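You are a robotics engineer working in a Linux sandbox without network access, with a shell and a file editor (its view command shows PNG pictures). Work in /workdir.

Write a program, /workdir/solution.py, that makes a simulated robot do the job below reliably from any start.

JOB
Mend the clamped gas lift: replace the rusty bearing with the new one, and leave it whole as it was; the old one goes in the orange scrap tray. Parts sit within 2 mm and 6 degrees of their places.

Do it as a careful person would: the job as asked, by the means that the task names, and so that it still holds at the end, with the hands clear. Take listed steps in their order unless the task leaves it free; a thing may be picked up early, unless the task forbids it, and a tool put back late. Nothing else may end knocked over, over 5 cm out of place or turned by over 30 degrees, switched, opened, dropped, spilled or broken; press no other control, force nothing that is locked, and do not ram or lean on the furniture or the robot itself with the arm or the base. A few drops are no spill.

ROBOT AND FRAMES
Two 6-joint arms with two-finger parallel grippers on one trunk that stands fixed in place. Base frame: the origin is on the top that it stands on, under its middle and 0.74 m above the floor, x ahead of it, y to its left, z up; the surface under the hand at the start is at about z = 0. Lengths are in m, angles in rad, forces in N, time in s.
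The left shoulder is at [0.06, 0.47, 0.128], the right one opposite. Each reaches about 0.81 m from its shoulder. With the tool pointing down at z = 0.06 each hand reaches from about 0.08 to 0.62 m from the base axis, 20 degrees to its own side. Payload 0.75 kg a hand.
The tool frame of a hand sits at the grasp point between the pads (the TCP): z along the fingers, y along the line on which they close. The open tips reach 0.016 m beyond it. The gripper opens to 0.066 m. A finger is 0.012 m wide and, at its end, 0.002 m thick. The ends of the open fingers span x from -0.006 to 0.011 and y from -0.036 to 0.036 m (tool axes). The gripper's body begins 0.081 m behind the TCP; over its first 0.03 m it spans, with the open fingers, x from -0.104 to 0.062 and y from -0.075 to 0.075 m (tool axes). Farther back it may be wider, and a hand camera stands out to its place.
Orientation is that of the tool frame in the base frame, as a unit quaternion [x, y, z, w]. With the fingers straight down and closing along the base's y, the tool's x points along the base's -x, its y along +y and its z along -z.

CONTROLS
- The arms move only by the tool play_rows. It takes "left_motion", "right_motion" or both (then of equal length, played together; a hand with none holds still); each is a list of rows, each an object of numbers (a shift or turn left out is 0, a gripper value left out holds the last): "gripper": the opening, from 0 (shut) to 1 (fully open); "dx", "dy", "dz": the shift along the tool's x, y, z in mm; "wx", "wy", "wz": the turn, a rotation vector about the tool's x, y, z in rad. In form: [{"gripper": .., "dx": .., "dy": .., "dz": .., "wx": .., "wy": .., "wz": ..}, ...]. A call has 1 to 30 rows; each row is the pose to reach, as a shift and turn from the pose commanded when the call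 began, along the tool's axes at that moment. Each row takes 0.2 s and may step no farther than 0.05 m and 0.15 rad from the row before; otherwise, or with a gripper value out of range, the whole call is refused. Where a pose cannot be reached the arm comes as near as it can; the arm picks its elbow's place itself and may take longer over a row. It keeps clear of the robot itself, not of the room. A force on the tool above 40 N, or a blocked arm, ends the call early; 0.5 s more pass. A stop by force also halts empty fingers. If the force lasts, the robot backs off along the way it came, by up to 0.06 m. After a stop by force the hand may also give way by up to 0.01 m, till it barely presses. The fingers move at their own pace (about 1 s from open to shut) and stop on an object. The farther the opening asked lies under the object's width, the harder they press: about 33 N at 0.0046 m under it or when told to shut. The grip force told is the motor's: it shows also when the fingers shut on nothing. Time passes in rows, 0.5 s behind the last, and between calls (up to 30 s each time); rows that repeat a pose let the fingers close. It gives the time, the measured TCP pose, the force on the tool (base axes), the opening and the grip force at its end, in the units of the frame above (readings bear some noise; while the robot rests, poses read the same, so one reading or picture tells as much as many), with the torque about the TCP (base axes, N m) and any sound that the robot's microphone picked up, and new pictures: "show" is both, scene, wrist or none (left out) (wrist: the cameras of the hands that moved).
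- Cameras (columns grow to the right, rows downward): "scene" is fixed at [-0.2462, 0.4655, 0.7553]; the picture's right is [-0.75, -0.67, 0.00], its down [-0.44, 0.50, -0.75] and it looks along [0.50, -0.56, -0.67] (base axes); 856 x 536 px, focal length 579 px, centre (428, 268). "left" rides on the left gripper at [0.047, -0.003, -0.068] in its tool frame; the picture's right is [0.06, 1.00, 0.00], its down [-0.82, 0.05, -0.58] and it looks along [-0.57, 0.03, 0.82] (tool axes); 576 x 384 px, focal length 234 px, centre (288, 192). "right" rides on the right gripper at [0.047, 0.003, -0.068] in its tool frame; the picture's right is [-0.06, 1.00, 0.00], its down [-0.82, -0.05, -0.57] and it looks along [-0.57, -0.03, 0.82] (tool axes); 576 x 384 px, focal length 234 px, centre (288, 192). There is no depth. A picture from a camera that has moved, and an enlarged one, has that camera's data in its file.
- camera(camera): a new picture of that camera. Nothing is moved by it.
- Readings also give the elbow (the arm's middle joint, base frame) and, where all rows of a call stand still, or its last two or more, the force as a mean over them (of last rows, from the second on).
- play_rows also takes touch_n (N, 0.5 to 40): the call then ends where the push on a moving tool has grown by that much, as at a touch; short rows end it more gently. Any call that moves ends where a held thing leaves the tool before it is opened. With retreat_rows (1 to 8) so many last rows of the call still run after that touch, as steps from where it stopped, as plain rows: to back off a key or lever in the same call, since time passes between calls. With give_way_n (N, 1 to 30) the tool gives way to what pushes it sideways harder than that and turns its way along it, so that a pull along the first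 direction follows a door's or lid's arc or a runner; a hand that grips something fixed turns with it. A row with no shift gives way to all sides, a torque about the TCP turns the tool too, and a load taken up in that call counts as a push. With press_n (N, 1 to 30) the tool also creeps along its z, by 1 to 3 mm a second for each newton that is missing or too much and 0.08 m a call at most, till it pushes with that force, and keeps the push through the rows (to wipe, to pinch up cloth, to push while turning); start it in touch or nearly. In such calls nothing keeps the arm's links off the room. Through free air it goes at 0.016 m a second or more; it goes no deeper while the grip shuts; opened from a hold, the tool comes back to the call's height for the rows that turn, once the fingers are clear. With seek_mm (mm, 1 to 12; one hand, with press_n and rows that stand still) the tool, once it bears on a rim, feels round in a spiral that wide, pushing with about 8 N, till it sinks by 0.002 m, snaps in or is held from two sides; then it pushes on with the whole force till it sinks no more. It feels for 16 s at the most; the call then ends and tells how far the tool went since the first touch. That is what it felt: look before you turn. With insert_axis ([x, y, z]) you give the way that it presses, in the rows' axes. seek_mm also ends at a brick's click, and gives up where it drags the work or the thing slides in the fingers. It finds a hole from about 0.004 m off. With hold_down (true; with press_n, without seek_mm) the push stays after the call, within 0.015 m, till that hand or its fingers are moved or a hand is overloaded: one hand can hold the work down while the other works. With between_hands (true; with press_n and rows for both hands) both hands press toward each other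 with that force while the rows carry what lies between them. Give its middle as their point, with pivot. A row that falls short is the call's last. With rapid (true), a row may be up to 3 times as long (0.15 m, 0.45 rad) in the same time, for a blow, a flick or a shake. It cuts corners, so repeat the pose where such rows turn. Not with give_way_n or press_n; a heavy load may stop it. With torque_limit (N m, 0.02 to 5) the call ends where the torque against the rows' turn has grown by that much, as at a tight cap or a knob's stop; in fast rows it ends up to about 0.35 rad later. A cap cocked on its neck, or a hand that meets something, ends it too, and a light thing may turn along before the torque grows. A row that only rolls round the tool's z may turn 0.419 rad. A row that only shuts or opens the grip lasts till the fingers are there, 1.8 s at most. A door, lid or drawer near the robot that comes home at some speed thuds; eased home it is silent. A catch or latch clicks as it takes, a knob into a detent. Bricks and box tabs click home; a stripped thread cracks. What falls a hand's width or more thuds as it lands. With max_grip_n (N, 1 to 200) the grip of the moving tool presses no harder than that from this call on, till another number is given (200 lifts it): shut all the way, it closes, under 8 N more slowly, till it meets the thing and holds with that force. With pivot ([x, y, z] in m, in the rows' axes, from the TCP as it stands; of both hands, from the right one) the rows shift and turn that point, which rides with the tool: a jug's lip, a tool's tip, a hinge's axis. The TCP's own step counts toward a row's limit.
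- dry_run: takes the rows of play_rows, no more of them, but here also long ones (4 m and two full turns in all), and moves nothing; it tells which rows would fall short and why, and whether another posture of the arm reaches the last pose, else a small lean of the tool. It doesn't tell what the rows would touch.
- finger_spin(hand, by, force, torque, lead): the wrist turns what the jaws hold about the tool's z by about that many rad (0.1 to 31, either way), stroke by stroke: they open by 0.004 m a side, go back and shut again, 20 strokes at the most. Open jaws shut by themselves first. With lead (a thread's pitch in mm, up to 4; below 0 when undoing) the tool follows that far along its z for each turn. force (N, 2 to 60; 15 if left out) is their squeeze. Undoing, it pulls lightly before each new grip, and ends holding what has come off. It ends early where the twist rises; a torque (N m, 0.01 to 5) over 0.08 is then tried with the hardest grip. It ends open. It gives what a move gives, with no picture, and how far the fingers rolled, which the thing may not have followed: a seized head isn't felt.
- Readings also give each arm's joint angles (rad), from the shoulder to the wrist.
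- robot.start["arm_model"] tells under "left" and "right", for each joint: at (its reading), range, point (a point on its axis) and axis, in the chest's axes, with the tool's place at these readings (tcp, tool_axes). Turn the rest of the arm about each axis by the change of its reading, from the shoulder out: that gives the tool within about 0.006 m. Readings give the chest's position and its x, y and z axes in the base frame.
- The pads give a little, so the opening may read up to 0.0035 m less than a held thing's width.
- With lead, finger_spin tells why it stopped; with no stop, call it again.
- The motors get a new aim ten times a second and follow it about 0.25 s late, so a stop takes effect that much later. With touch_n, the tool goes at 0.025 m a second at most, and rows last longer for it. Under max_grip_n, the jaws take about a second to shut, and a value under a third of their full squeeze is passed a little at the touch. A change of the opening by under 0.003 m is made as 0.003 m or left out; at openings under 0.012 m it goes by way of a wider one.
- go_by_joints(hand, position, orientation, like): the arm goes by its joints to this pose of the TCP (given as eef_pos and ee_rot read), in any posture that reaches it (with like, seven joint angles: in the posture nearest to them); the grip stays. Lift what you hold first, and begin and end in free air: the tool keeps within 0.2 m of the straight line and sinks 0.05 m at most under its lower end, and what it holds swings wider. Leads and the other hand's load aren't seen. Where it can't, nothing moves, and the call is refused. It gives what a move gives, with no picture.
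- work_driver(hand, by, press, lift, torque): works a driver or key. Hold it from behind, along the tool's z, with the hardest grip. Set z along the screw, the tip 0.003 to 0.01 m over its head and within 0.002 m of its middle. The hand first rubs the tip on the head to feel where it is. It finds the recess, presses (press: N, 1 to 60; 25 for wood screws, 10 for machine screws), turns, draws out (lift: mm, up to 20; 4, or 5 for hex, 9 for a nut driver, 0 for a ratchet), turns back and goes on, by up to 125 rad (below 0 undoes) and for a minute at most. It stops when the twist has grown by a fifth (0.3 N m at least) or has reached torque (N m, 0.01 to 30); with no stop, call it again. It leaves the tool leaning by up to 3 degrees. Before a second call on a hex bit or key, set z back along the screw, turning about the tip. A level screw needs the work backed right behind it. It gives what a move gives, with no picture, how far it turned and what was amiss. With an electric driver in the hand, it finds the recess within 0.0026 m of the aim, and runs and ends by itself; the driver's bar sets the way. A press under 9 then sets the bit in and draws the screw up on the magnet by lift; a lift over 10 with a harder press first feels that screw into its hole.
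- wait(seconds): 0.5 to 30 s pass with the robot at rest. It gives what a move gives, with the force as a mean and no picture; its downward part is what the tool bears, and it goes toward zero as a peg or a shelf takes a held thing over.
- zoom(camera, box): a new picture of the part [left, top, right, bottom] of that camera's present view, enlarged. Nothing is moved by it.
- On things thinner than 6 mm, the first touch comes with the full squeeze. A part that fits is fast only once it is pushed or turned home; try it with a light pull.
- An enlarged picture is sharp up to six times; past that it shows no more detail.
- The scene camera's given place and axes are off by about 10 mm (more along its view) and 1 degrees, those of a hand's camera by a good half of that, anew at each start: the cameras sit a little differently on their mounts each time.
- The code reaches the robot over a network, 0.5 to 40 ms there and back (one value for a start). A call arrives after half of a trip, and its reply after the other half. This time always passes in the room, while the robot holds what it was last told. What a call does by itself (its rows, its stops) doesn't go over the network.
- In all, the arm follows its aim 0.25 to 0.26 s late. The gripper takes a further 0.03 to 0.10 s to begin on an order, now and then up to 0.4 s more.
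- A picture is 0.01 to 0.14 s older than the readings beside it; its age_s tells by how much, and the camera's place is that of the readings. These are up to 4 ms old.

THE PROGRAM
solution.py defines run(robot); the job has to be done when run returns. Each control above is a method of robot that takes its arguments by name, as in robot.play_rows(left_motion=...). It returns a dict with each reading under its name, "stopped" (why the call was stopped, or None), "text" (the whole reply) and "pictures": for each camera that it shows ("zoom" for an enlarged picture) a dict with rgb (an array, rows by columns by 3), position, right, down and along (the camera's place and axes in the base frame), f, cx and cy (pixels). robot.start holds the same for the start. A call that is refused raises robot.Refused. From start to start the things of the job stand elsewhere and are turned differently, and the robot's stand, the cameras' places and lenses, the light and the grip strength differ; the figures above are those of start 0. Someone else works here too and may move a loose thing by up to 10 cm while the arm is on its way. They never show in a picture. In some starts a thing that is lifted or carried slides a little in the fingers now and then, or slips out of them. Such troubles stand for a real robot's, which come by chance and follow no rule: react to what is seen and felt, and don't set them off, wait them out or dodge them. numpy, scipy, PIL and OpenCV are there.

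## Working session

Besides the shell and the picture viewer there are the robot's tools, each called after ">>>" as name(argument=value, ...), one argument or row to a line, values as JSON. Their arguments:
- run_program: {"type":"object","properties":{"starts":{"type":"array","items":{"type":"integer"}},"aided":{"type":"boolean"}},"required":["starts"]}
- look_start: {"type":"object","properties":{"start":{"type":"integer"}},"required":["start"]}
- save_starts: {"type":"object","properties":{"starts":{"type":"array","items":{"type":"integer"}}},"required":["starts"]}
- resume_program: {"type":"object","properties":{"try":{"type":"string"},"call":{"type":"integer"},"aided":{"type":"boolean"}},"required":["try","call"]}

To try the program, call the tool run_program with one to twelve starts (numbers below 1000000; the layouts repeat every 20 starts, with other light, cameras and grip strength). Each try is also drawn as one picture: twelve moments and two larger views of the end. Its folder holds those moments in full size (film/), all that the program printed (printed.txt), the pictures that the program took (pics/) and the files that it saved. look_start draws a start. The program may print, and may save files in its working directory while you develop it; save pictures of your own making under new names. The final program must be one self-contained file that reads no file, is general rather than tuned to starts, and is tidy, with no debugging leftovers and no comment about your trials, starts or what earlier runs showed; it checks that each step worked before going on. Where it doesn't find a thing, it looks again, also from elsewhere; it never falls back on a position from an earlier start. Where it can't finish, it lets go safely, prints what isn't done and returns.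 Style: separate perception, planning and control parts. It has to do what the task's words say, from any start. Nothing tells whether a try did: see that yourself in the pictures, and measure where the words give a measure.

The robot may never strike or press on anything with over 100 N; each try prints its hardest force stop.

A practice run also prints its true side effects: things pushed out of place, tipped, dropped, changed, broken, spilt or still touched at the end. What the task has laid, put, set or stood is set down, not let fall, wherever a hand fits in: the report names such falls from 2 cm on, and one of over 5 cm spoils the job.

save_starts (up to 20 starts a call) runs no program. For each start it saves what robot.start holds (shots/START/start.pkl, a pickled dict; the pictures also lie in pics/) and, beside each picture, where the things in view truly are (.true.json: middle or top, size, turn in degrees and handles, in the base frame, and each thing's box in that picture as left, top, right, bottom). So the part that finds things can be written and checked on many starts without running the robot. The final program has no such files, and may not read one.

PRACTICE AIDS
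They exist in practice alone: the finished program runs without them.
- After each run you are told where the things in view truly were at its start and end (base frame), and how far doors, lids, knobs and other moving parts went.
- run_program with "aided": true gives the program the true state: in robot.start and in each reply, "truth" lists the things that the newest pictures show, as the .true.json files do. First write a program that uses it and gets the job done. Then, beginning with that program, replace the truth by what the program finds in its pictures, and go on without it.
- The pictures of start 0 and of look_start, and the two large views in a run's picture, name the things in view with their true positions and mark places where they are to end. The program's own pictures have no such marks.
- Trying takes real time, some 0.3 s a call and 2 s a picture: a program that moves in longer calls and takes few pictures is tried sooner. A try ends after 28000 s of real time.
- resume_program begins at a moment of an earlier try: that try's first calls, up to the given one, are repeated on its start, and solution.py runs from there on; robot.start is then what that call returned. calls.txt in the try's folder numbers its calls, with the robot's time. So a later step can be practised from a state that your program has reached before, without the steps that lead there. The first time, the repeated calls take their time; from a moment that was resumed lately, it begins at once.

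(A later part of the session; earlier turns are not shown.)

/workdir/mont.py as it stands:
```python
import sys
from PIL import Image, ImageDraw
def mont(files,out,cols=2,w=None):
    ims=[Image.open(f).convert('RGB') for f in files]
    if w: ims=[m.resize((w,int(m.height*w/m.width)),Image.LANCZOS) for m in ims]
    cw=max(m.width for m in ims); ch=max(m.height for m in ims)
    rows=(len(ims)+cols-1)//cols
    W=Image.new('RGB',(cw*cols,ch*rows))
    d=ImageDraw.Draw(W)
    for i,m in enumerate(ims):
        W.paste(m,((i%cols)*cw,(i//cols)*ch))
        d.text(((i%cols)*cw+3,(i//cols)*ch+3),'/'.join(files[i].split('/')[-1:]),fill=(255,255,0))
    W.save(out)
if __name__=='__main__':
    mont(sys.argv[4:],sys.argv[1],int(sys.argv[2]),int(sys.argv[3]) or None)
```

```bash
cd /workdir; cat src/45_scout* src/50_job*
```

```text
# ---------------------------------------------------------------------------------------------------------
# Scouting
# ---------------------------------------------------------------------------------------------------------

class Scout:
    """Takes the hands' cameras to where they can find things, and notes on the bench what they show."""

    def __init__(self, robot, bench):
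        self.robot, self.bench = robot, bench

    # The fixed things

    def overviews(self, arm):
        """Wide views: from the scene camera, then from a hand on its way round its shoulder."""
        yield View(self.robot.start["pictures"]["scene"])
        yield View(self.robot.camera(camera="scene")["pictures"]["scene"])
        yield from self.look_round(arm, (0.7, 1.1, 0.3))

    @staticmethod
    def look_round(arm, azimuths):
        for azimuth in azimuths:
            arm.travel(*arm.chain.tucked(azimuth))
            yield arm.look()

    def spot(self, arm, find, name):
        for view in self.overviews(arm):
            sighting = find(view)
            if sighting:
                return sighting
        raise Mishap(f"the {name} can't be found")

    @staticmethod
    def wake(arm):
        """Turns a hand into its working posture at its own side, and calibrates its camera."""
        arm.partner.park()
        point, axes = arm.chain.tucked(0, LEAFLET_HEIGHT + 0.07)
        arm.swing_to(point, axes, arm.chain.posture(point, axes))
        for z in (0.12, 0.18, 0.08):
            arm.move(at_height(point, z), axes, opening=FULL_OPENING)
            if arm.calibrate():
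                return
        raise Mishap(f"the {arm.side} camera doesn't show the fingers")

    def level_on_board(self, arm, axes):
        """Levels a hand, just over the board, against the board's face."""
        bench = self.bench
        yaws = turn_of(bench.board.axes)[2] + np.radians(range(-8, 9, 2))
        for _ in range(3):
            arm.move(bench.board.place + 0.08 * UP, axes, opening=FULL_OPENING)
            board = find_rectangle(arm.look(), bench.board.place, BOARD_SIZE, 0.025, yaws)
            if board.share < 0.7:
                return False
            bench.board = board._replace(place=arm.level(board.axes[:, 2], board.place))
            bench.levels[arm.side] = bench.board.place[2] - BOARD_HEIGHT
            if tilt_of(board.axes) < np.radians(1):
                return True
        return False

    def measure_board(self, arm):
        bench = self.bench
        bench.board = self.spot(arm, find_board, "peg board")
        for _ in range(3):
            arm.travel(bench.board.place, arm.chain.stance(bench.board.place))
            bench.board = find_board(arm.look(), bench.board.place, 0.2) or bench.board
            _, axes = arm.best_stance(bench.board.place + 0.08 * UP, FULL_OPENING, bench.obstacles(arm.side))
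            if axes is not None:
                arm.travel(bench.board.place, axes)
                if self.level_on_board(arm, axes):
                    return
        raise Mishap("the peg board can't be measured")

    def level_on_lift(self, arm, tip):
        """Levels a hand, just over the whole lift, against the line from its plate to its cap."""
        tube = self.sight(arm, TUBE, tip + TUBE.seat * UP, 5 * MM, 20 * MM)
        cap = tube and self.sight(arm, CAP, tube.place + (CAP.seat - TUBE.seat) * UP, 3 * MM, 3 * MM)
        if not cap:
            return False
        foot = cap.place - (CAP.seat + ROD_HEIGHT - PLATE_HEIGHT) * UP
        plate = find_rectangle(arm.look(foot, 0.11), foot, PLATE_SIZE, 0.035, np.radians(range(0, 180, 3)))
        if plate.share < 0.4:
            return False
        up, self.bench.plate = unit(cap.place - plate.place), plate
        self.bench.tips[arm.side] = arm.level(up, cap.place) - CAP.seat * UP
        return up[2] > np.cos(np.radians(1))

    def measure_lift(self, arm, tip):
        """Finds the rod's tip under the cap, near tip, and levels the hand there."""
        axes = arm.chain.rod_stance(tip)
        back = -0.05 * ahead(axes)
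        arm.travel(tip + back, axes, FULL_OPENING)
        for _ in range(7):
            patch = find_patch(arm.look(tip, 0.07), CAP.paint, tip + CAP.seat * UP, 0.07, np.pi * CAP.radius ** 2)
            if patch:
                tip = at_height(patch.place, tip[2])
            if patch and apart(tip, arm.eye) < 6 * MM:
                if self.level_on_lift(arm, tip):
                    self.bench.levels.setdefault(arm.side, self.bench.tips[arm.side][2] - ROD_HEIGHT)
                    return
                tip = self.bench.tips.get(arm.side, tip)
            arm.move(at_height(tip + (arm.point - arm.eye if patch else 2 * back), CRUISE + 0.015), axes)
        raise Mishap(f"the {arm.side} hand can't measure the lift")

    def survey(self, left, right):
        """Calibrates both hands, and finds the lift, the board, the leaflet and the bare table."""
        bench = self.bench
        self.wake(left)
        self.measure_lift(left, self.spot(left, find_lift, "lift").place)
        views = [left.look(), *self.look_round(left, (1.1, 0.5))]
        self.wake(right)
        self.measure_board(right)
        bench.loose[NEW] = bench.board.place + NEW.height * UP
        views += self.look_round(right, (-0.2, 0.4, 1.2))
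        self.measure_lift(right, bench.tips["left"])
        bench.table, bench.leaflet = map_table(views + [right.look()])

    def approach_tray(self, arm):
        """Brings a hand over the middle of the tray; gives the middle of its floor and the hand's axes there."""
        bench, level = self.bench, self.bench.levels[arm.side]
        bench.tray = bench.tray or self.spot(arm, find_tray, "scrap tray")
        arm.travel(*bench.lookout(arm.chain, bench.tray.place - 0.1 * heading(arm.chain.azimuth(bench.tray.place))))
        bench.tray = find_tray(arm.look(), bench.tray.place, 0.25, 0.06) or self.spot(arm, find_tray, "scrap tray")
        _, axes = arm.best_stance(at_height(bench.tray.place, level + TRAY_FLOOR), RUSTY.opening,
                                  bench.obstacles(arm.side, RUSTY))
        if axes is None:
            raise Mishap("the hand doesn't fit into the tray")
        arm.travel(bench.tray.place, axes)
        for _ in range(3):
            tray = self.look_into_tray(arm, axes)
            if tray is None or apart(tray.place, arm.point) > 0.04:
                break
            bench.tray = tray
            if apart(tray.place, arm.point) < 0.015:
                return at_height(tray.place, level + TRAY_FLOOR), axes
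        raise Mishap("the tray isn't where it was")

    def look_into_tray(self, arm, axes):
        arm.move(at_height(self.bench.tray.place, self.bench.levels[arm.side] + 0.075), axes)
        return find_tray(arm.look(), self.bench.tray.place, 0.2, 0.06)

    # The parts

    @staticmethod
    def sight(arm, part, guess, search, depth, turns=UPRIGHT):
        """A part's top within search of guess and within depth of its height; or None."""
        size = max(part.radius, part.height / 2) if turns is LYING else part.radius
        return find_part(arm.look(guess, size + search + 3 * MM), part, guess, search, depth, turns)

    def hover(self, arm, part, top, axes, depth, turns=UPRIGHT):
        """Brings the open fingers just over a part's top, and sights it from there."""
        arm.settle(top + 0.015 * UP, axes, 2 * MM, 3 * MM, 0.025, part.opening)
        seen = self.sight(arm, part, top, 8 * MM, depth, turns)
        if seen is None:
            raise Mishap("it isn't where it should be")
        return seen

    def hover_on_rod(self, arm, part):
        """Hovers over the topmost part on the rod, and notes its height; gives its top."""
        tip = self.bench.tips[arm.side]
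        top = self.hover(arm, part, tip + self.bench.stack[part] * UP, arm.chain.rod_stance(tip), 6 * MM).place
        self.bench.note_on_rod(arm.side, part, top)
        return top

    def look_on_rod(self, arm, part):
        """Notes whether a part is the topmost on the rod, and how high."""
        tip = self.bench.tips[arm.side]
        axes = arm.chain.rod_stance(tip)
        arm.travel(tip, axes, part.opening)
        arm.move(tip + (part.mouth + 0.015) * UP, axes)
        seen = self.sight(arm, part, tip + (part.seat + part.mouth) / 2 * UP, 8 * MM,
                          (part.mouth - part.seat) / 2 + 2 * MM)
        self.bench.stack.pop(part, None)
        if seen:
            self.bench.note_on_rod(arm.side, part, seen.place)

    def check_grip(self, arm):
        """Where the held part's top is from the pads' corners, in the tool frame."""
        seen = self.sight(arm, arm.load, arm.point + arm.load.hold * UP, 9 * MM, 5 * MM)
        if seen is None:
            raise Mishap("it doesn't sit squarely in the fingers")
        return arm.axes.T @ (seen.place - arm.point)

    def locate(self, arm, part, near, within):
        """A loose part within some distance of near, however it lies, as the hand sees it from where it is."""
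        level = self.bench.levels[arm.side]
        near = at_height(near, level + part.height)
        view = arm.look(near, within + part.radius)
        seen, face_up = [], [UPRIGHT, UPTURNED] if part.underside else [LEANING]
        for guess in spot_part(view, part, near, within):
            poses = [(guess, 5 * MM, 25 * MM, turns) for turns in face_up]
            poses.append((view.on_level(guess, level + 2 * part.radius), 0.6 * part.height + 4 * MM, 15 * MM, LYING))
            for top, search, depth, turns in poses:
                found = self.sight(arm, part, top, search, depth, turns)
                if found and found.place[2] > top[2] - 0.015:
                    if found.share > CLEAR_SHARE:
                        return found
                    seen.append(found)
        return clearest(seen)

    def look_over(self, arm, part, near):
        """Looks for a loose part from over a place; then again with shut fingers, which hide other spots."""
        arm.travel(*self.bench.lookout(arm.chain, near), FULL_OPENING)
        near = near if apart(near, arm.point) < 0.15 else arm.point
        seen = self.locate(arm, part, near, 0.25)
        if seen and seen.share > FAIR_SHARE:
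            return seen
        arm.play([arm.commanded] * 5, 0.015)
        return clearest([seen, self.locate(arm, part, near, 0.25)])

    def search(self, arm, part):
        """Finds a loose part: where it was last, else with both hands all over the table. Or None."""
        for finder in (arm, arm.partner):
            for near in self.bench.haunts(finder.chain, part):
                seen = self.look_over(finder, part, near)
                if seen and apart(seen.place, finder.point) > 0.06:
                    seen = self.look_over(finder, part, seen.place)
                if seen and seen.share > FAIR_SHARE:
                    self.bench.loose[part] = seen.place
                    return seen
        return None


# ---------------------------------------------------------------------------------------------------------
# The job
# ---------------------------------------------------------------------------------------------------------

ATTEMPTS = 8


class Job:
    def __init__(self, robot):
        self.robot = robot
        self.left, self.right = Arm(robot, "left"), Arm(robot, "right")
        self.left.partner, self.right.partner = self.right, self.left
        self.bench = Bench()
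        self.scout = Scout(robot, self.bench)
        self.shunned = []  # the axes with which a hand has failed to pick up the present part
        self.missed = []  # the parts for which a whole search has been in vain, once for each search

    @property
    def busy(self):
        return self.right if self.left.parked else self.left

    # Taking hold

    @staticmethod
    def grasp(arm, part, top, axes, hold, flush):
        """Takes hold of a part, hold under its top; flush says that the pads feel their way to what it lies on."""
        goal = top - hold * UP - MM * ahead(axes)
        if arm.sink(goal - (0.012 if flush else -2 * MM) * UP, axes, max(3.5 * MM, hold / 4)):
            arm.settle(goal, axes, step=5 * MM)
        elif arm.point[2] > goal[2] + 7 * MM:
            raise Mishap("something is in the way")
        else:
            goal[2] = arm.point[2]
            arm.settle(goal + 2.5 * MM * UP, axes, height=1.5 * MM)
            arm.move(goal - 2.5 * MM * UP, axes, 2 * MM)
        arm.grip(part)
        if not -(9 * MM if part is TUBE else 6 * MM) < arm.opening - 2 * part.radius < 2 * MM:
            arm.release(part.opening)
            raise Mishap("the fingers missed it")
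        return goal

    def take_off(self, arm, part):
        """Draws a part off the rod."""
        bench = self.bench
        tip = bench.tips[arm.side]
        axes = arm.chain.rod_stance(tip)
        arm.travel(tip, axes)
        top = self.scout.hover_on_rod(arm, part)
        if part is CAP and RUSTY in bench.stack and list(bench.loose) == [NEW]:
            tip = bench.tips[arm.side] = top - CAP.seat * UP
            bench.stack[CAP] = CAP.seat
        top[2] = (top[2] + 2 * (tip[2] + bench.stack[part])) / 3
        goal = self.grasp(arm, part, top, axes, part.hold, part is BRASS and bench.seated(part))
        if part in (RING, RUSTY):
            self.part_from_washer(arm, goal, axes)
        del bench.stack[part]
        arm.move(at_height(goal, tip[2] + part.hang + 0.012), axes, 8 * MM if part is TUBE else 4 * MM)
        self.scout.check_grip(arm)

    def part_from_washer(self, arm, seat, axes):
        """Lifts the held part to the rod's end, and puts it back if the washer under it has come along."""
        part = arm.load
        arm.move(seat + (4 * MM - part.seat) * UP, axes, 4 * MM)
        top = arm.point + arm.axes @ self.scout.check_grip(arm)
        if shows_washer_under(arm.look(top, 0.02), part, top):
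            arm.sink(seat, axes, 7 * MM)
            arm.release(part.opening)
            raise Mishap("the washer clings to it")

    def choose_hand(self, arm, part, point, normal):
        """The arm and the axes with which a loose part is best picked up; the other arm only if it does far better."""
        (cost, axes), (other_cost, other_axes) = (
            each.best_stance(point, part.opening, self.bench.obstacles(each.side, part), self.shunned, normal)
            for each in (arm, arm.partner))
        if axes is None and other_axes is None:
            raise Mishap("no hand reaches it")
        return (arm, axes) if cost < other_cost + 2 else (arm.partner, other_axes)

    def pick_up(self, arm, part, found, skim=False):
        """Picks up a loose part, with this arm if that goes well; gives how it is turned in the hand.

        With skim, the pads keep clear of what it lies on."""
        turns = turns_like(found.axes)
        hold = 1.4 * part.radius if turns is LYING else min(part.hold, part.height) if skim else part.hold
        arm, axes = self.choose_hand(arm, part, found.place - hold * UP, found.axes[:, 2])
        self.shunned.append(axes)
        arm.travel(found.place, axes, part.opening)
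        arm.move(found.place + 0.06 * UP, axes)
        seen = self.scout.sight(arm, part, found.place, 0.03, 0.02, turns)
        if seen is None:
            raise Mishap("it isn't where it should be")
        seen = self.scout.hover(arm, part, seen.place, axes, 8 * MM, turns)
        goal = self.grasp(arm, part, seen.place, axes, hold, part.hang == 0 and not (skim or turns is LYING))
        del self.bench.loose[part]
        arm.move(goal + 0.025 * UP, axes, 5 * MM)
        self.shunned.clear()
        if turns is LYING or turns is UPTURNED:
            arm.hang = np.hypot(part.radius, part.height / 2) + 0.015
            return turns
        return turns_like(seen.axes) if np.isclose(pitch_of(axes), PITCH) else LEANING

    def fetch(self, arm, part):
        """Takes a part from wherever it is, squarely and the right way up.

        One that is out of reach is handed over by way of the table, one that leans is first laid flat, and one
        that has toppled is set down on its far side until it stands."""
        if part in self.bench.stack:
            return self.take_off(arm, part)
        for _ in range(ATTEMPTS):
            found = self.scout.search(arm, part)
            if found is None:
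                return self.miss(part)
            turns = self.pick_up(arm, part, found)
            if turns is LYING or turns is UPTURNED:
                self.lay_aside(self.busy, pitch=TUBE_PITCH if part is TUBE else BACK_PITCH)
            elif arm.partner.load:
                self.lay_aside(arm.partner, arm)
            elif turns is LEANING:
                self.lay_aside(arm)
            else:
                return None
        raise Mishap("it doesn't come to stand")

    def miss(self, part):
        """After a search in vain, moves the part that came off just before: the missing one may lie under it."""
        bench = self.bench
        self.missed.append(part)
        if self.missed.count(part) == 3:
            raise Failure(f"the {part.name} can't be found")
        cover = dict(zip(COVERS[1:] + (RUSTY,), COVERS)).get(part)
        found = cover in bench.loose and self.scout.search(self.right, cover)
        if found:
            bench.loose[part] = found.place
            self.pick_up(self.right, cover, found, skim=True)
            self.lay_aside(self.busy)
        bench.loose.pop(part, None)
        raise Mishap("it isn't on the table")

    # Letting go

    def set_down(self, arm, spot, axes, leave):
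        """Lowers the held part until the surface near spot bears it, lets go, and rises into the axes leave.

        Gives the part as it is then seen standing there, or None."""
        part = arm.load
        arm.settle(spot + (arm.hang + 0.015) * UP, axes, 3 * MM, 2 * MM, 0.025)
        if arm.sink(spot - 0.025 * UP, axes, 3.5 * MM):
            raise Mishap("nothing bears it there")
        top = self.bench.loose[part] = arm.point + (part.height - part.hang) * UP
        arm.release(part.opening)
        arm.move(top + 0.03 * UP, leave, 0.01)
        seen = self.scout.sight(arm, part, top, 10 * MM, 10 * MM)
        if seen:
            self.bench.loose[part] = seen.place
        return seen

    def lay_aside(self, arm, *others, pitch=PITCH):
        """Sets the held part down on the table with some pitch of the hand, within reach of other arms too."""
        part = arm.load
        for spot in islice(self.bench.berths(part, [each.chain for each in (arm,) + others], pitch), 40):
            axes = arm.chain.stance(spot)
            if arm.can_reach(spot + part.hang * UP, axes):
                arm.travel(spot, axes)
                if pitch != PITCH:
                    arm.move(spot + (arm.hang + 0.04) * UP, axes)
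                return self.set_down(arm, spot, arm.chain.stance(spot, pitch), axes)
        raise Failure(f"there is no free spot for the {part.name}")

    @staticmethod
    def press_home(arm, seat, axes):
        """Presses the cap on until it snaps, by aiming the soft arm well under its seat."""
        for depth in (0.028, 0.05):
            arm.sink(seat - depth * UP, axes, 5 * MM, depth, PRESS_FORCE)
            arm.move(seat, axes, 5 * MM)
            if "snap" in arm.heard:
                return
        raise Mishap("it doesn't snap on")

    def thread(self, arm):
        """Lowers the held part over the rod, down to its seat."""
        part, tip = arm.load, self.bench.tips[arm.side]
        axes = arm.chain.rod_stance(tip)
        arm.travel(tip, axes)
        arm.heard = ""
        held = axes @ self.scout.check_grip(arm)
        arm.settle(tip + (part.height + 8 * MM) * UP - held, axes, 1.5 * MM, 3 * MM)
        if part is TUBE and not arm.sink(tip + (part.mouth + 8 * MM) * UP - held, axes, 15 * MM, 8 * MM):
            raise Mishap("it doesn't go over the cylinder")
        for shift in np.array([(0, 0, 0), (0, 0, 0), (0, 1, 0), (0, -1, 0), (1, 0, 0), (-1, 0, 0)]) * MM:
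            aim = tip + shift - axes @ self.scout.check_grip(arm)
            arm.settle(aim + (part.mouth + 3 * MM) * UP, axes, 0.5 * MM, 1.8 * MM, 3 * MM)
            arm.sink(aim + (part.mouth - 8 * MM - part.sag) * UP, axes, 3.7 * MM, 5.5 * MM)
            if arm.point[2] < aim[2] + part.mouth - 2.5 * MM:
                break
        else:
            raise Mishap("it doesn't go on the rod")
        if part is CAP:
            self.press_home(arm, aim + part.seat * UP, axes)
        else:
            arm.sink(aim + (part.seat - 3 * MM) * UP, axes, 7 * MM, 7 * MM)
        self.bench.stack[part] = part.seat
        arm.release(part.opening)

    # The steps

    def survey(self, _):
        self.scout.survey(self.left, self.right)

    def remove(self, part):
        self.fetch(self.right, part)
        if not self.lay_aside(self.right):
            del self.bench.loose[part]
            raise Mishap("it isn't where it was set down")

    def scrap(self, part):
        arm = self.left
        self.fetch(arm, part)
        floor, axes = self.scout.approach_tray(arm)
        self.set_down(arm, floor, axes, axes)
        tray, seen = self.scout.look_into_tray(arm, axes), self.scout.locate(arm, part, floor, 0.04)
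        if not (tray and seen and apart(tray.place, seen.place) < min(TRAY_SIZE) / 2):
            raise Mishap("it isn't in the tray")

    def mount(self, part):
        if not self.bench.seated(part):
            self.fetch(self.right, part)
            self.thread(self.right)
            self.scout.hover_on_rod(self.right, part)
        if not self.bench.seated(part):
            raise Mishap("it doesn't sit in its place")

    def withdraw(self, _):
        self.busy.park()

    def recover(self, part):
        """After a mishap, gets the hand free and empty, and notes what has become of the part."""
        arm, bench = self.busy, self.bench
        arm.bias = np.zeros(3)
        if arm.load:
            self.lay_aside(arm)
        elif part and part not in bench.loose:
            bench.loose[part] = at_height(arm.point, bench.levels[arm.side] + part.height)
            arm.release(part.opening)
            self.scout.look_on_rod(arm, part)

    def persist(self, name, step, part):
        """Does a step, beginning again after each mishap."""
        for attempt in range(ATTEMPTS):
            try:
                if attempt:
                    self.recover(part)
                return step(part)
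            except (Mishap, self.robot.Refused) as mishap:
                print(f"Trying to {name}: {mishap}")
        raise Failure(f"{ATTEMPTS} attempts have failed")

    def give_up(self):
        """Sets down what the hand holds, right under it if it gets nowhere else, and withdraws."""
        arm = self.busy
        with suppress(Failure, Mishap, self.robot.Refused):
            if arm.load:
                self.lay_aside(arm)
        with suppress(Mishap, self.robot.Refused):
            if arm.load:
                arm.sink(at_height(arm.point, -0.02), arm.axes, 5 * MM)
                arm.release(FULL_OPENING)
            arm.park()

    def run(self):
        steps = ([("find the things", self.survey, None)]
                 + [(f"take off the {part.name}", self.remove, part) for part in COVERS]
                 + [(f"put the {RUSTY.name} into the tray", self.scrap, RUSTY)]
                 + [(f"put on the {part.name}", self.mount, part) for part in (NEW,) + COVERS[::-1]]
                 + [("withdraw the hands", self.withdraw, None)])
        for done, step in enumerate(steps):
            try:
                self.persist(*step)
            except Exception as failure:  # whatever the reason, the hand has to let go safely
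                self.give_up()
                print(f"Stopped: {failure}. Not done: {', '.join(name for name, _, _ in steps[done:])}.")
                return
        print("The lift is mended, and the rusty bearing lies in the tray.")


def run(robot):
    Job(robot).run()
```

```bash
cd /workdir; cat dev/off.py; cat dev/ed.py; cat dev/lg.sh dev/brief.sh; ls runs/047_start349/pics | sed -n '1,3p;90,100p'; grep -n "sight outer\|tube" runs/047_start349/log.txt | sed -n 1,30p | cut -c1-200
```

```text
import glob,time,sys
for f in sorted(glob.glob('/workdir/src/[1-3]*.py')): exec(open(f).read())
from v0 import load
from PIL import Image
np.set_printoptions(precision=2,suppress=True,linewidth=200)
def V(pat):
    f=sorted(glob.glob('/workdir/runs/'+pat+'*.png'))[0]; d=load(f); v=View(d,np.float32(d['gains']) if 'gains' in d else None); v.point=d.get('point'); v.name=f; return v
def list_rings(v,guess,r0,r1,search=3e-3):
    out=[]; step=.12e-3; grid=level_grid(guess,r1+search+1e-3,step); field=edge_field(v,grid,step); near=apart(grid,guess)<search
    for r in np.arange(r0,r1,step):
        o=Outline.circle(r,160); s=edge_scores(field,o.points,o.normals,step)*near; out.append((r,grid[np.unravel_index(s.argmax(),s.shape)],s.max()))
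    for k in range(1,len(out)-1):
        if out[k][2]>max(out[k-1][2],out[k+1][2],.45):
            r,seen,sc=out[k]; p,_,sh=fit_outline(v,Outline.circle(r),seen,np.eye(3),(.25e-3,.2e-3),(1e-3,1e-3,3e-3),1e-6); d=v.position[2]-p[2]
            print('   r/d %.5f r@z %.2f'%(r/d,1e3*r/d*(v.position[2]-guess[2])),(v.position+(p-v.position)*(v.position[2]-guess[2])/d)*1e3,'%.2f %.2f'%(sc,sh))
def sub(f,a,b,n=1):
    s=open(f).read(); assert s.count(a)>=1,(f,a); open(f,'w').write(s.replace(a,b) if n==0 else s.replace(a,b,n))
def between(f,a,b,new):
    s=open(f).read(); i=s.index(a); j=s.index(b,i) if b else len(s); open(f,'w').write(s[:i]+new+s[j:])
B,S,P,A,J=['/workdir/src/'+n for n in '10_base.py 20_see.py 30_plan.py 40_arm.py 50_job.py'.split()]
D='/workdir/dev/dbg.py'; C='/workdir/src/45_scout.py'
#!/bin/bash
# lg.sh run t0 t1
awk -v a=$2 -v b=$3 '$1+0>=a && $1+0<=b' /workdir/runs/$1/log.txt | grep -v "T leaflet\|T orange\|T rubber" | sed 's/  */ /g' | cut -c1-${4:-210}
#!/bin/bash
# brief.sh run t0 t1 [width]: the steps only
/workdir/dev/lg.sh $1 $2 $3 400 | grep -v " T [tcbrn]\|settle\|pic \|find_part\|spot_part\|LOCATE\|locate\|look_over\|LOOK_OVER\|HOVER\|FETCH\|SEARCH\|pick_up\|inf None" | sed 's/\[\[.*\]\] off/off/; s/outer tube/tube/; s/^ //' | cut -d' ' -f1,3- | awk '{k=($2=="T")} k{last=$0; next} {if(last!="")print last; last=""; print}' | cut -c1-${4:-130}
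000_left.json
000_left.png
000_right.json
158_zoom.png
159_zoom.json
159_zoom.png
160_zoom.json
160_zoom.png
162_zoom.json
162_zoom.png
163_zoom.json
163_zoom.png
164_zoom.json
164_zoom.png
2:   2.7 #1        T outer tube [0.25, -0.1, 0.133] tilt 0
19:  14.2 #10   find_part outer tube [252.4 -92.9 194. ] 0.005 0.020 -> <[252.4 -92.5 188.9] tilt 0.0 sh 1.00>
28:  16.1 #15   find_part outer tube [252.1 -95.2 188.8] 0.005 0.020 -> <[251.9 -94.9 189.1] tilt 0.0 sh 1.00>
62:  56.5 #47   find_part outer tube [ 249.6 -104.   188.7] 0.005 0.020 -> <[ 249.5 -103.9  196.2] tilt 0.0 sh 0.99>
110: 114.5 #86           T outer tube [0.25, -0.1, 0.133] tilt 1
136: 149.3 #107  FETCH right outer tube
137: 149.3 #107   TAKE_OFF right outer tube
138: 155.0 #108    HOVER right outer tube [ 249.3 -103.9  196. ] az83/30 0.006
141: 156.4 #110     find_part outer tube [ 249.3 -103.9  196. ] 0.008 0.006 -> <[ 249.4 -103.4  195.9] tilt 0.0 sh 1.00>
145: 170.5 #118          T outer tube [0.251, -0.1, 0.133] tilt 0
147: 175.2 #119          T outer tube [0.25, -0.1, 0.279] tilt 0
151: 175.2 #120    find_part outer tube [ 249.5 -105.5  341.8] 0.009 0.005 -> <[ 249.6 -104.2  341.6] tilt 0.0 sh 0.78>
153: 179.3 #121        T outer tube [0.363, -0.357, 0.29] tilt 0
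154: 180.4 #122        T outer tube [0.363, -0.357, 0.286] tilt 0
156: 182.2 #123        T outer tube [0.254, -0.335, 0.036] tilt 80
161: 193.2 #128  FETCH right outer tube
162: 193.2 #128   SEARCH right outer tube
163: 193.2 #128    LOOK_OVER right outer tube [ 316.6 -276.1   50. ]
164: 194.7 #129     LOCATE right outer tube [ 316.6 -276.1   50. ] 0.250
168: 194.7 #131      find_part outer tube [ 294.6 -318.1  121.3] 0.005 0.025 -> None
170: 194.7 #132      find_part outer tube [ 294.6 -318.1  121.3] 0.005 0.025 -> None
172: 194.7 #133      find_part outer tube [ 288.5 -329.8   50.3] 0.077 0.015 -> <[ 252.6 -342.2   55.3] tilt 90.0 sh 0.87>
175: 194.7 #133    LOOK_OVER right outer tube [ 252.6 -342.2   55.3]
176: 198.1 #134     LOCATE right outer tube [ 252.6 -342.2   55.3] 0.250
180: 198.1 #136      find_part outer tube [ 236.6 -333.2  121.3] 0.005 0.025 -> None
182: 198.1 #137      find_part outer tube [ 236.6 -333.2  121.3] 0.005 0.025 -> None
184: 198.1 #138      find_part outer tube [ 219.6 -337.3   50.3] 0.077 0.015 -> <[ 251.7 -339.8   52.7] tilt 90.0 sh 0.98>
188: 198.1 #138   PICK_UP right outer tube <[ 251.7 -339.8   52.7] tilt 90.0 sh 0.98>
192: 216.9 #145    find_part outer tube [ 251.7 -339.8   52.7] 0.030 0.020 -> None
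194: 216.9 #145  RECOVER outer tube
```

```bash
cd /workdir; cat dev/dbg.py; cat dev/t_tube.py | head -60
```

```text
# ===== debugging hooks =====
import json, time, traceback
from PIL import Image
np.set_printoptions(precision=3,suppress=True,linewidth=200)
N=[0]; LAST={}; DEPTH=[0]; STEP=['']
def mm(v): return (np.asarray(v)*1e3).round(1)
LOG=open('log.txt','w',buffering=1)
_print=print
def say(*a): _print('%6.1f #%d'%(LAST.get('t',0),LAST.get('n',0)),' '*DEPTH[0],*a,file=LOG)
def print(*a): say('PRINT',*a); _print('%.0f'%LAST.get('t',0),*a)
def keep(name,view,point=np.zeros(3)):
    N[0]+=1; n=f'{N[0]:03d}_{name}'
    Image.fromarray(view.rgb.astype('u1')).save(n+'.png',compress_level=1)
    json.dump(dict(position=view.position.tolist(),right=view.axes[:,0].tolist(),down=view.axes[:,1].tolist(),along=view.axes[:,2].tolist(),f=view.focal,cx=view.middle[0],cy=view.middle[1],point=point.tolist(),gains=view.gains.tolist()),open(n+'.json','w'))
def show(x):
    if isinstance(x,Sighting): return f'<{mm(x.place)} tilt {np.degrees(np.arccos(min(1,x.axes[2,2]))):.1f} sh {x.share:.2f}>'
    if isinstance(x,Part): return x.name
    if isinstance(x,Arm): return x.side
    if isinstance(x,np.ndarray): return str(mm(x)) if x.shape==(3,) else ('az%.0f/%.0f'%tuple(np.degrees([np.arctan2(*ahead(x)[1::-1]),pitch_of(x)])) if x.shape==(3,3) else (str(mm(x).tolist()) if x.ndim==2 and x.shape[1]==3 and len(x)<6 else ''))
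    if isinstance(x,(bool,np.bool_)) or x is None: return str(x)
    if isinstance(x,float): return '%.3f'%x
    if type(x) is tuple: return ' '.join(map(show,x))
    return ''
def trace(owner,name,enter=False,args=True):
    fn=owner[name] if isinstance(owner,dict) else getattr(owner,name)
    def w(*a,**k):
        s=' '.join(filter(None,map(show,a))) if args else ''
        if enter:
            say(name.upper(),s); DEPTH[0]+=1; old=STEP[0]; STEP[0]=name+''.join('_'+x.name.split()[0] for x in a if isinstance(x,Part))
        try: r=fn(*a,**k)
        finally:
            if enter: DEPTH[0]-=1; STEP[0]=old
        if not enter or r is not None: say(name,'' if enter else s,'->',show(r))
        return r
    if isinstance(owner,dict): owner[name]=w
    else: setattr(owner,name,w)
for n in 'shows_washer_under find_part find_rectangle find_patch find_lift spot_part find_fingers'.split(): trace(globals(),n,args=n=='find_part')
for n in 'take_off pick_up fetch set_down lay_aside thread remove scrap mount recover give_up'.split(): trace(Job,n,True)
for n in 'measure_board measure_lift approach_tray look_on_rod look_over search locate hover'.split(): trace(Scout,n,True)
trace(Arm,'best_stance'); trace(Bench,'seated'); trace(Scout,'check_grip')
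_look=Arm.look
def look(s,*a):
    v=_look(s,*a); keep(STEP[0],v,s.point); say(f'pic {N[0]} at',mm(s.point)); return v
Arm.look=look
_settle=Arm.settle
def settle(s,p,*a,**k):
    TRAIL[:]=[mm(p-s.point).tolist()]
    try: _settle(s,p,*a,**k)
    finally: say('settle',len(TRAIL)-1,str(TRAIL).replace(',','').replace("'",''),'bias',mm(s.bias))
TRAIL=[]
_move=Arm.move
def move(s,p,*a,**k):
    _move(s,p,*a,**k); TRAIL.append(mm(p-s.point).tolist()+['F%.0f'%s.push])
Arm.move=move
Arm.settle=settle
_sink=Arm.sink
def sink(s,p,*a,**k):
    TRAIL[:]=[]; r=_sink(s,p,*a,**k); say('sink',r,str(TRAIL).replace(',','').replace("'",''),'off',mm(s.point-p),'at',mm(s.point),'F',LAST.get(s.side+'_ft_force')); return r
Arm.sink=sink
_grip=Arm.grip
def grip(s,*a,**k):
    _grip(s,*a,**k); say('grip',mm(s.opening),LAST[s.side+'_grip_force'],'at',mm(s.point))
Arm.grip=grip
_level=Arm.level
def level(s,*a):
    b=np.degrees(turn_of(s.lean.skew(s.angles))); r=_level(s,*a); say('level',b,'->',np.degrees(turn_of(s.lean.skew(s.angles)))); return r
Arm.level=level
import pickle
_survey=Scout.survey
def survey(s,l,r):
    _survey(s,l,r); b=s.bench
    pickle.dump(dict(tips=b.tips,levels=b.levels,board=tuple(b.board),plate=tuple(b.plate),table=b.table,leaflet=b.leaflet,model=s.robot.start['arm_model'],chest=s.robot.start['chest position']),open('bench.pkl','wb'))
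Scout.survey=survey
class Spy:
    def __init__(s,r): s.r=r; s.start=r.start; s.Refused=r.Refused; s.seen={}
    def __getattr__(s,name):
        def call(**k):
            r=getattr(s.r,name)(**k); n=LAST.get('n',0)+1
            LAST.update({a:b for a,b in r.items() if a not in('pictures','truth')}); LAST['n']=n
            odd={a:b for a,b in r.items() if (a=='stopped' and b) or 'sound' in a or 'reach' in a or 'heard' in a}
            if odd and name!='dry_run': say('!!',name,odd)
            for t in r.get('truth',None) or []:
                if 'centre' in t:
                    key=(t['name'],); sig=(*t['centre'],t['tilt']); old=s.seen.setdefault(key,[])
                    if sig not in old[-2:]: old.append(sig); say('      T',t['name'],t['centre'],'tilt',t['tilt'])
            return r
        return call
_gu=Job.give_up
def give_up_trace(s): say(traceback.format_exc()); _gu(s)
Job.give_up=give_up_trace
_run=run
def run(robot):
    try: _run(Spy(robot))
    except Exception: say(traceback.format_exc()); print('EXC',STEP[0],traceback.format_exc()[-250:])
    print('END cpu',round(time.process_time()))
exec(open('/workdir/dev/off.py').read())
import re
def detail(v,part,guess,search,depth):
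    outline,radius=Outline.circles(part.rims),part.rims[0][0]
    step=max(1.3*v.pixel_size(guess),.16e-3)
    top,axes=match_outline(v,outline,guess,search,depth,UPRIGHT,step,part.paint)
    seen=fit_outline(v,outline,top,axes,(2*step,1.5*step,1.5*step),(MM,MM,.3*depth),1e-6,layers=len(part.rims))
    inside=paint_share(v,part.paint,rings(seen,.5*radius,.92*radius)); outside=paint_share(v,part.paint,rings(seen,1.15*part.radius,1.4*part.radius))
    shown=v.shows(outline.placed(seen.place).points).mean()
    return seen,'step %.2f top %s seen %s share %.2f in %.2f out %.2f shown %.2f mist %s'%(step*1e3,top*1e3,seen.place*1e3,seen.share,inside,outside,shown,is_mistaken(v,part,seen,UPRIGHT))
if __name__=='__main__':
  for n,g in (('082',[302.8,-12.5,352.7]),('083',[303.,-15.9,212.8])):
    v=V('038_start110/'+n); seen,s=detail(v,TUBE,np.array(g)*1e-3,.009,.005); print(s)
    o=Outline.circles(TUBE.rims).placed(seen.place); f,_,gaps=trace_edges(v,o,.5e-3,False); print(' '.join('%.1f'%(g*1e3) if a else '-' for a,g in zip(f[::2],gaps[::2])), 'tol',1e3*(1.05*v.pixel_size(seen.place)+1e-4))
```

```bash
cd /workdir; cp -r src old/src_v8; grep -n -B1 "0.030 0.020" runs/047_start3*/log.txt | cut -c1-170 | head -60
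```

```text
runs/047_start335/log.txt-283- 241.0 #187    pic 91 at [ 421.6 -230.9   92.1]
runs/047_start335/log.txt:284: 241.0 #187    find_part outer tube [ 422.2 -231.8   30.6] 0.030 0.020 -> <[ 434.2 -235.6   49. ] tilt 90.0 sh 0.66>
--
runs/047_start335/log.txt-313- 283.4 #204    pic 97 at [ 419.6 -232.4  104.5]
runs/047_start335/log.txt:314: 283.4 #204    find_part outer tube [ 420.4 -232.8   43.2] 0.030 0.020 -> <[ 431.6 -235.7   41. ] tilt 90.0 sh 0.73>
--
runs/047_start335/log.txt-339- 320.4 #218    pic 103 at [ 418.9 -232.3  104.1]
runs/047_start335/log.txt:340: 320.4 #218    find_part outer tube [ 420.1 -232.7   43.1] 0.030 0.020 -> <[ 432.1 -236.5   46.5] tilt 90.0 sh 0.78>
--
runs/047_start335/log.txt-375- 364.8 #238    pic 112 at [ 392.  -226.7   89.2]
runs/047_start335/log.txt:376: 364.8 #238    find_part outer tube [ 392.7 -227.6   29.6] 0.030 0.020 -> <[ 403.5 -229.    48.5] tilt 90.0 sh 0.84>
--
runs/047_start335/log.txt-406- 408.9 #255    pic 118 at [ 402.7 -227.5   89.7]
runs/047_start335/log.txt:407: 408.9 #255    find_part outer tube [ 403.2 -227.8   30. ] 0.030 0.020 -> <[ 409.3 -232.4   42.9] tilt 90.0 sh 0.83>
--
runs/047_start335/log.txt-479- 467.3 #293    pic 145 at [ 410.6 -228.3   92.9]
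runs/047_start335/log.txt:480: 467.3 #293    find_part outer tube [ 409.9 -229.5   31.6] 0.030 0.020 -> <[ 417.7 -231.6   55.1] tilt 90.0 sh 0.73>
--
runs/047_start335/log.txt-552- 525.1 #331    pic 172 at [ 460.8 -253.6  119.8]
runs/047_start335/log.txt:553: 525.1 #331    find_part outer tube [ 461.  -254.9   60.2] 0.030 0.020 -> <[ 474.  -246.1   63.5] tilt 90.0 sh 0.82>
--
runs/047_start335/log.txt-593- 596.6 #365    pic 178 at [ 405.9 -229.2   89. ]
runs/047_start335/log.txt:594: 596.6 #365    find_part outer tube [ 406.  -230.7   29. ] 0.030 0.020 -> <[ 417.3 -235.4   42.9] tilt 90.0 sh 0.79>
--
runs/047_start335/log.txt-623- 641.3 #383     pic 184 at [ 404.4 -228.7   89.9]
runs/047_start335/log.txt:624: 641.3 #383     find_part outer tube [ 405.  -229.6   30.2] 0.030 0.020 -> <[ 412.2 -233.    40.8] tilt 90.0 sh 0.84>
--
runs/047_start335/log.txt-677- 727.0 #425     pic 190 at [ 359.1 -471.4  168.5]
runs/047_start335/log.txt:678: 727.0 #425     find_part outer tube [ 362.6 -468.5  109.9] 0.030 0.020 -> <[ 363.5 -467.4  112.1] tilt 180.0 sh 1.00>
--
runs/047_start335/log.txt-734- 804.3 #475     pic 197 at [ 327.  -478.8   90.8]
runs/047_start335/log.txt:735: 804.3 #475     find_part outer tube [ 329.9 -478.8   29.8] 0.030 0.020 -> <[ 332.2 -470.6   40.4] tilt 90.0 sh 0.93>
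--
runs/047_start335/log.txt-775- 867.0 #514     pic 202 at [ 370.5 -471.7  173.5]
runs/047_start335/log.txt:776: 867.0 #514     find_part outer tube [ 373.4 -473.3  114.4] 0.030 0.020 -> <[ 374.3 -472.8  114.4] tilt 0.0 sh 1.00>
--
runs/047_start335/log.txt-1272-1085.5 #769     pic 422 at [ 351.7 -467.9   88.7]
runs/047_start335/log.txt:1273:1085.5 #769     find_part outer tube [ 352.9 -468.    30.2] 0.030 0.020 -> <[ 354.2 -461.    39.4] tilt 90.0 sh 0.84>
--
runs/047_start335/log.txt-1312-1145.0 #803     pic 427 at [ 359.8 -467.6  172.8]
runs/047_start335/log.txt:1313:1145.0 #803     find_part outer tube [ 361.1 -468.4  114.5] 0.030 0.020 -> <[ 362.  -467.8  114.4] tilt 0.0 sh 1.00>
--
runs/047_start348/log.txt-176- 206.4 #141    pic 41 at [ 342.8 -314.2  187.3]
runs/047_start348/log.txt:177: 206.4 #141    find_part outer tube [ 341.  -314.8  124.6] 0.030 0.020 -> <[ 340.4 -315.   124. ] tilt 0.0 sh 1.00>
--
runs/047_start348/log.txt-207- 254.6 #172    pic 45 at [ 506.7 -426.6  186.9]
runs/047_start348/log.txt:208: 254.6 #172    find_part outer tube [ 510.1 -426.5  125.5] 0.030 0.020 -> <[ 509.4 -426.8  125.2] tilt 0.0 sh 1.00>
--
runs/047_start348/log.txt-469- 369.3 #311     pic 155 at [312.8 -96.7 103.8]
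runs/047_start348/log.txt:470: 369.3 #311     find_part outer tube [313.3 -96.5  43.2] 0.030 0.020 -> None
--
runs/047_start348/log.txt-1018- 554.5 #581     pic 410 at [312.5 -97.  103.6]
runs/047_start348/log.txt:1019: 554.5 #581     find_part outer tube [312.6 -96.4  43.3] 0.030 0.020 -> None
--
runs/047_start348/log.txt-1304- 653.7 #721     pic 540 at [314.  -97.  103.9]
runs/047_start348/log.txt:1305: 653.7 #721     find_part outer tube [313.7 -96.4  43.8] 0.030 0.020 -> <[313.  -99.4  48.2] tilt 90.0 sh 0.71>
--
runs/047_start348/log.txt-2646-1117.7 #1386     pic 1171 at [ 449.3 -226.6  133.7]
runs/047_start348/log.txt:2647:1117.7 #1386     find_part outer tube [ 451.1 -228.9   74.2] 0.030 0.020 -> <[ 443.7 -220.    72.4] tilt 90.0 sh 0.65>
--
```

```bash
cd /workdir; grep -n -B1 "0.030 0.020" runs/047_start349/log.txt | cut -c1-140 | head -30; python3 mont.py m.png 2 576 $(ls runs/047_start349/047_*.png runs/047_start348/155_*.png runs/047_start335/091_*.png runs/047_start335/422_*.png)
```

```text
191- 216.9 #145    pic 47 at [ 250.7 -339.6  114.5]
192: 216.9 #145    find_part outer tube [ 251.7 -339.8   52.7] 0.030 0.020 -> None
--
213- 250.9 #160    pic 52 at [ 251.7 -340.5  112.9]
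214: 250.9 #160    find_part outer tube [ 251.7 -339.9   52.7] 0.030 0.020 -> None
--
235- 275.5 #171    pic 57 at [ 253.  -340.7  113.3]
236: 275.5 #171    find_part outer tube [ 251.5 -340.    52.5] 0.030 0.020 -> <[ 255.4 -333.    56.4] tilt 90.0 sh 0.68>
--
261- 303.2 #185    pic 63 at [ 252.2 -339.9  113. ]
262: 303.2 #185    find_part outer tube [ 251.6 -340.    52.6] 0.030 0.020 -> None
--
283- 327.9 #198    pic 68 at [ 251.8 -340.6  113.4]
284: 327.9 #198    find_part outer tube [ 251.4 -340.2   52.3] 0.030 0.020 -> None
--
305- 353.1 #211    pic 73 at [ 251.6 -339.7  113.9]
306: 353.1 #211    find_part outer tube [ 251.5 -340.1   52.7] 0.030 0.020 -> <[ 245.5 -331.5   53.5] tilt 90.0 sh 0.62>
--
337- 399.7 #234    pic 79 at [ 252.9 -340.3  112.9]
338: 399.7 #234    find_part outer tube [ 252.8 -339.9   52.3] 0.030 0.020 -> None
--
359- 434.0 #252    pic 84 at [ 252.9 -340.2  112.1]
360: 434.0 #252    find_part outer tube [ 253.2 -339.9   52.3] 0.030 0.020 -> None
--
381- 467.2 #269     pic 89 at [ 252.6 -341.   112.2]
382: 467.2 #269     find_part outer tube [ 252.7 -340.    52.5] 0.030 0.020 -> None
--
404- 491.6 #284     pic 94 at [ 253.5 -340.8  112.7]
405: 491.6 #284     find_part outer tube [ 252.7 -339.9   52.1] 0.030 0.020 -> <[ 255.6 -334.5   55.8] tilt 90.0 sh 0.68>
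--
```

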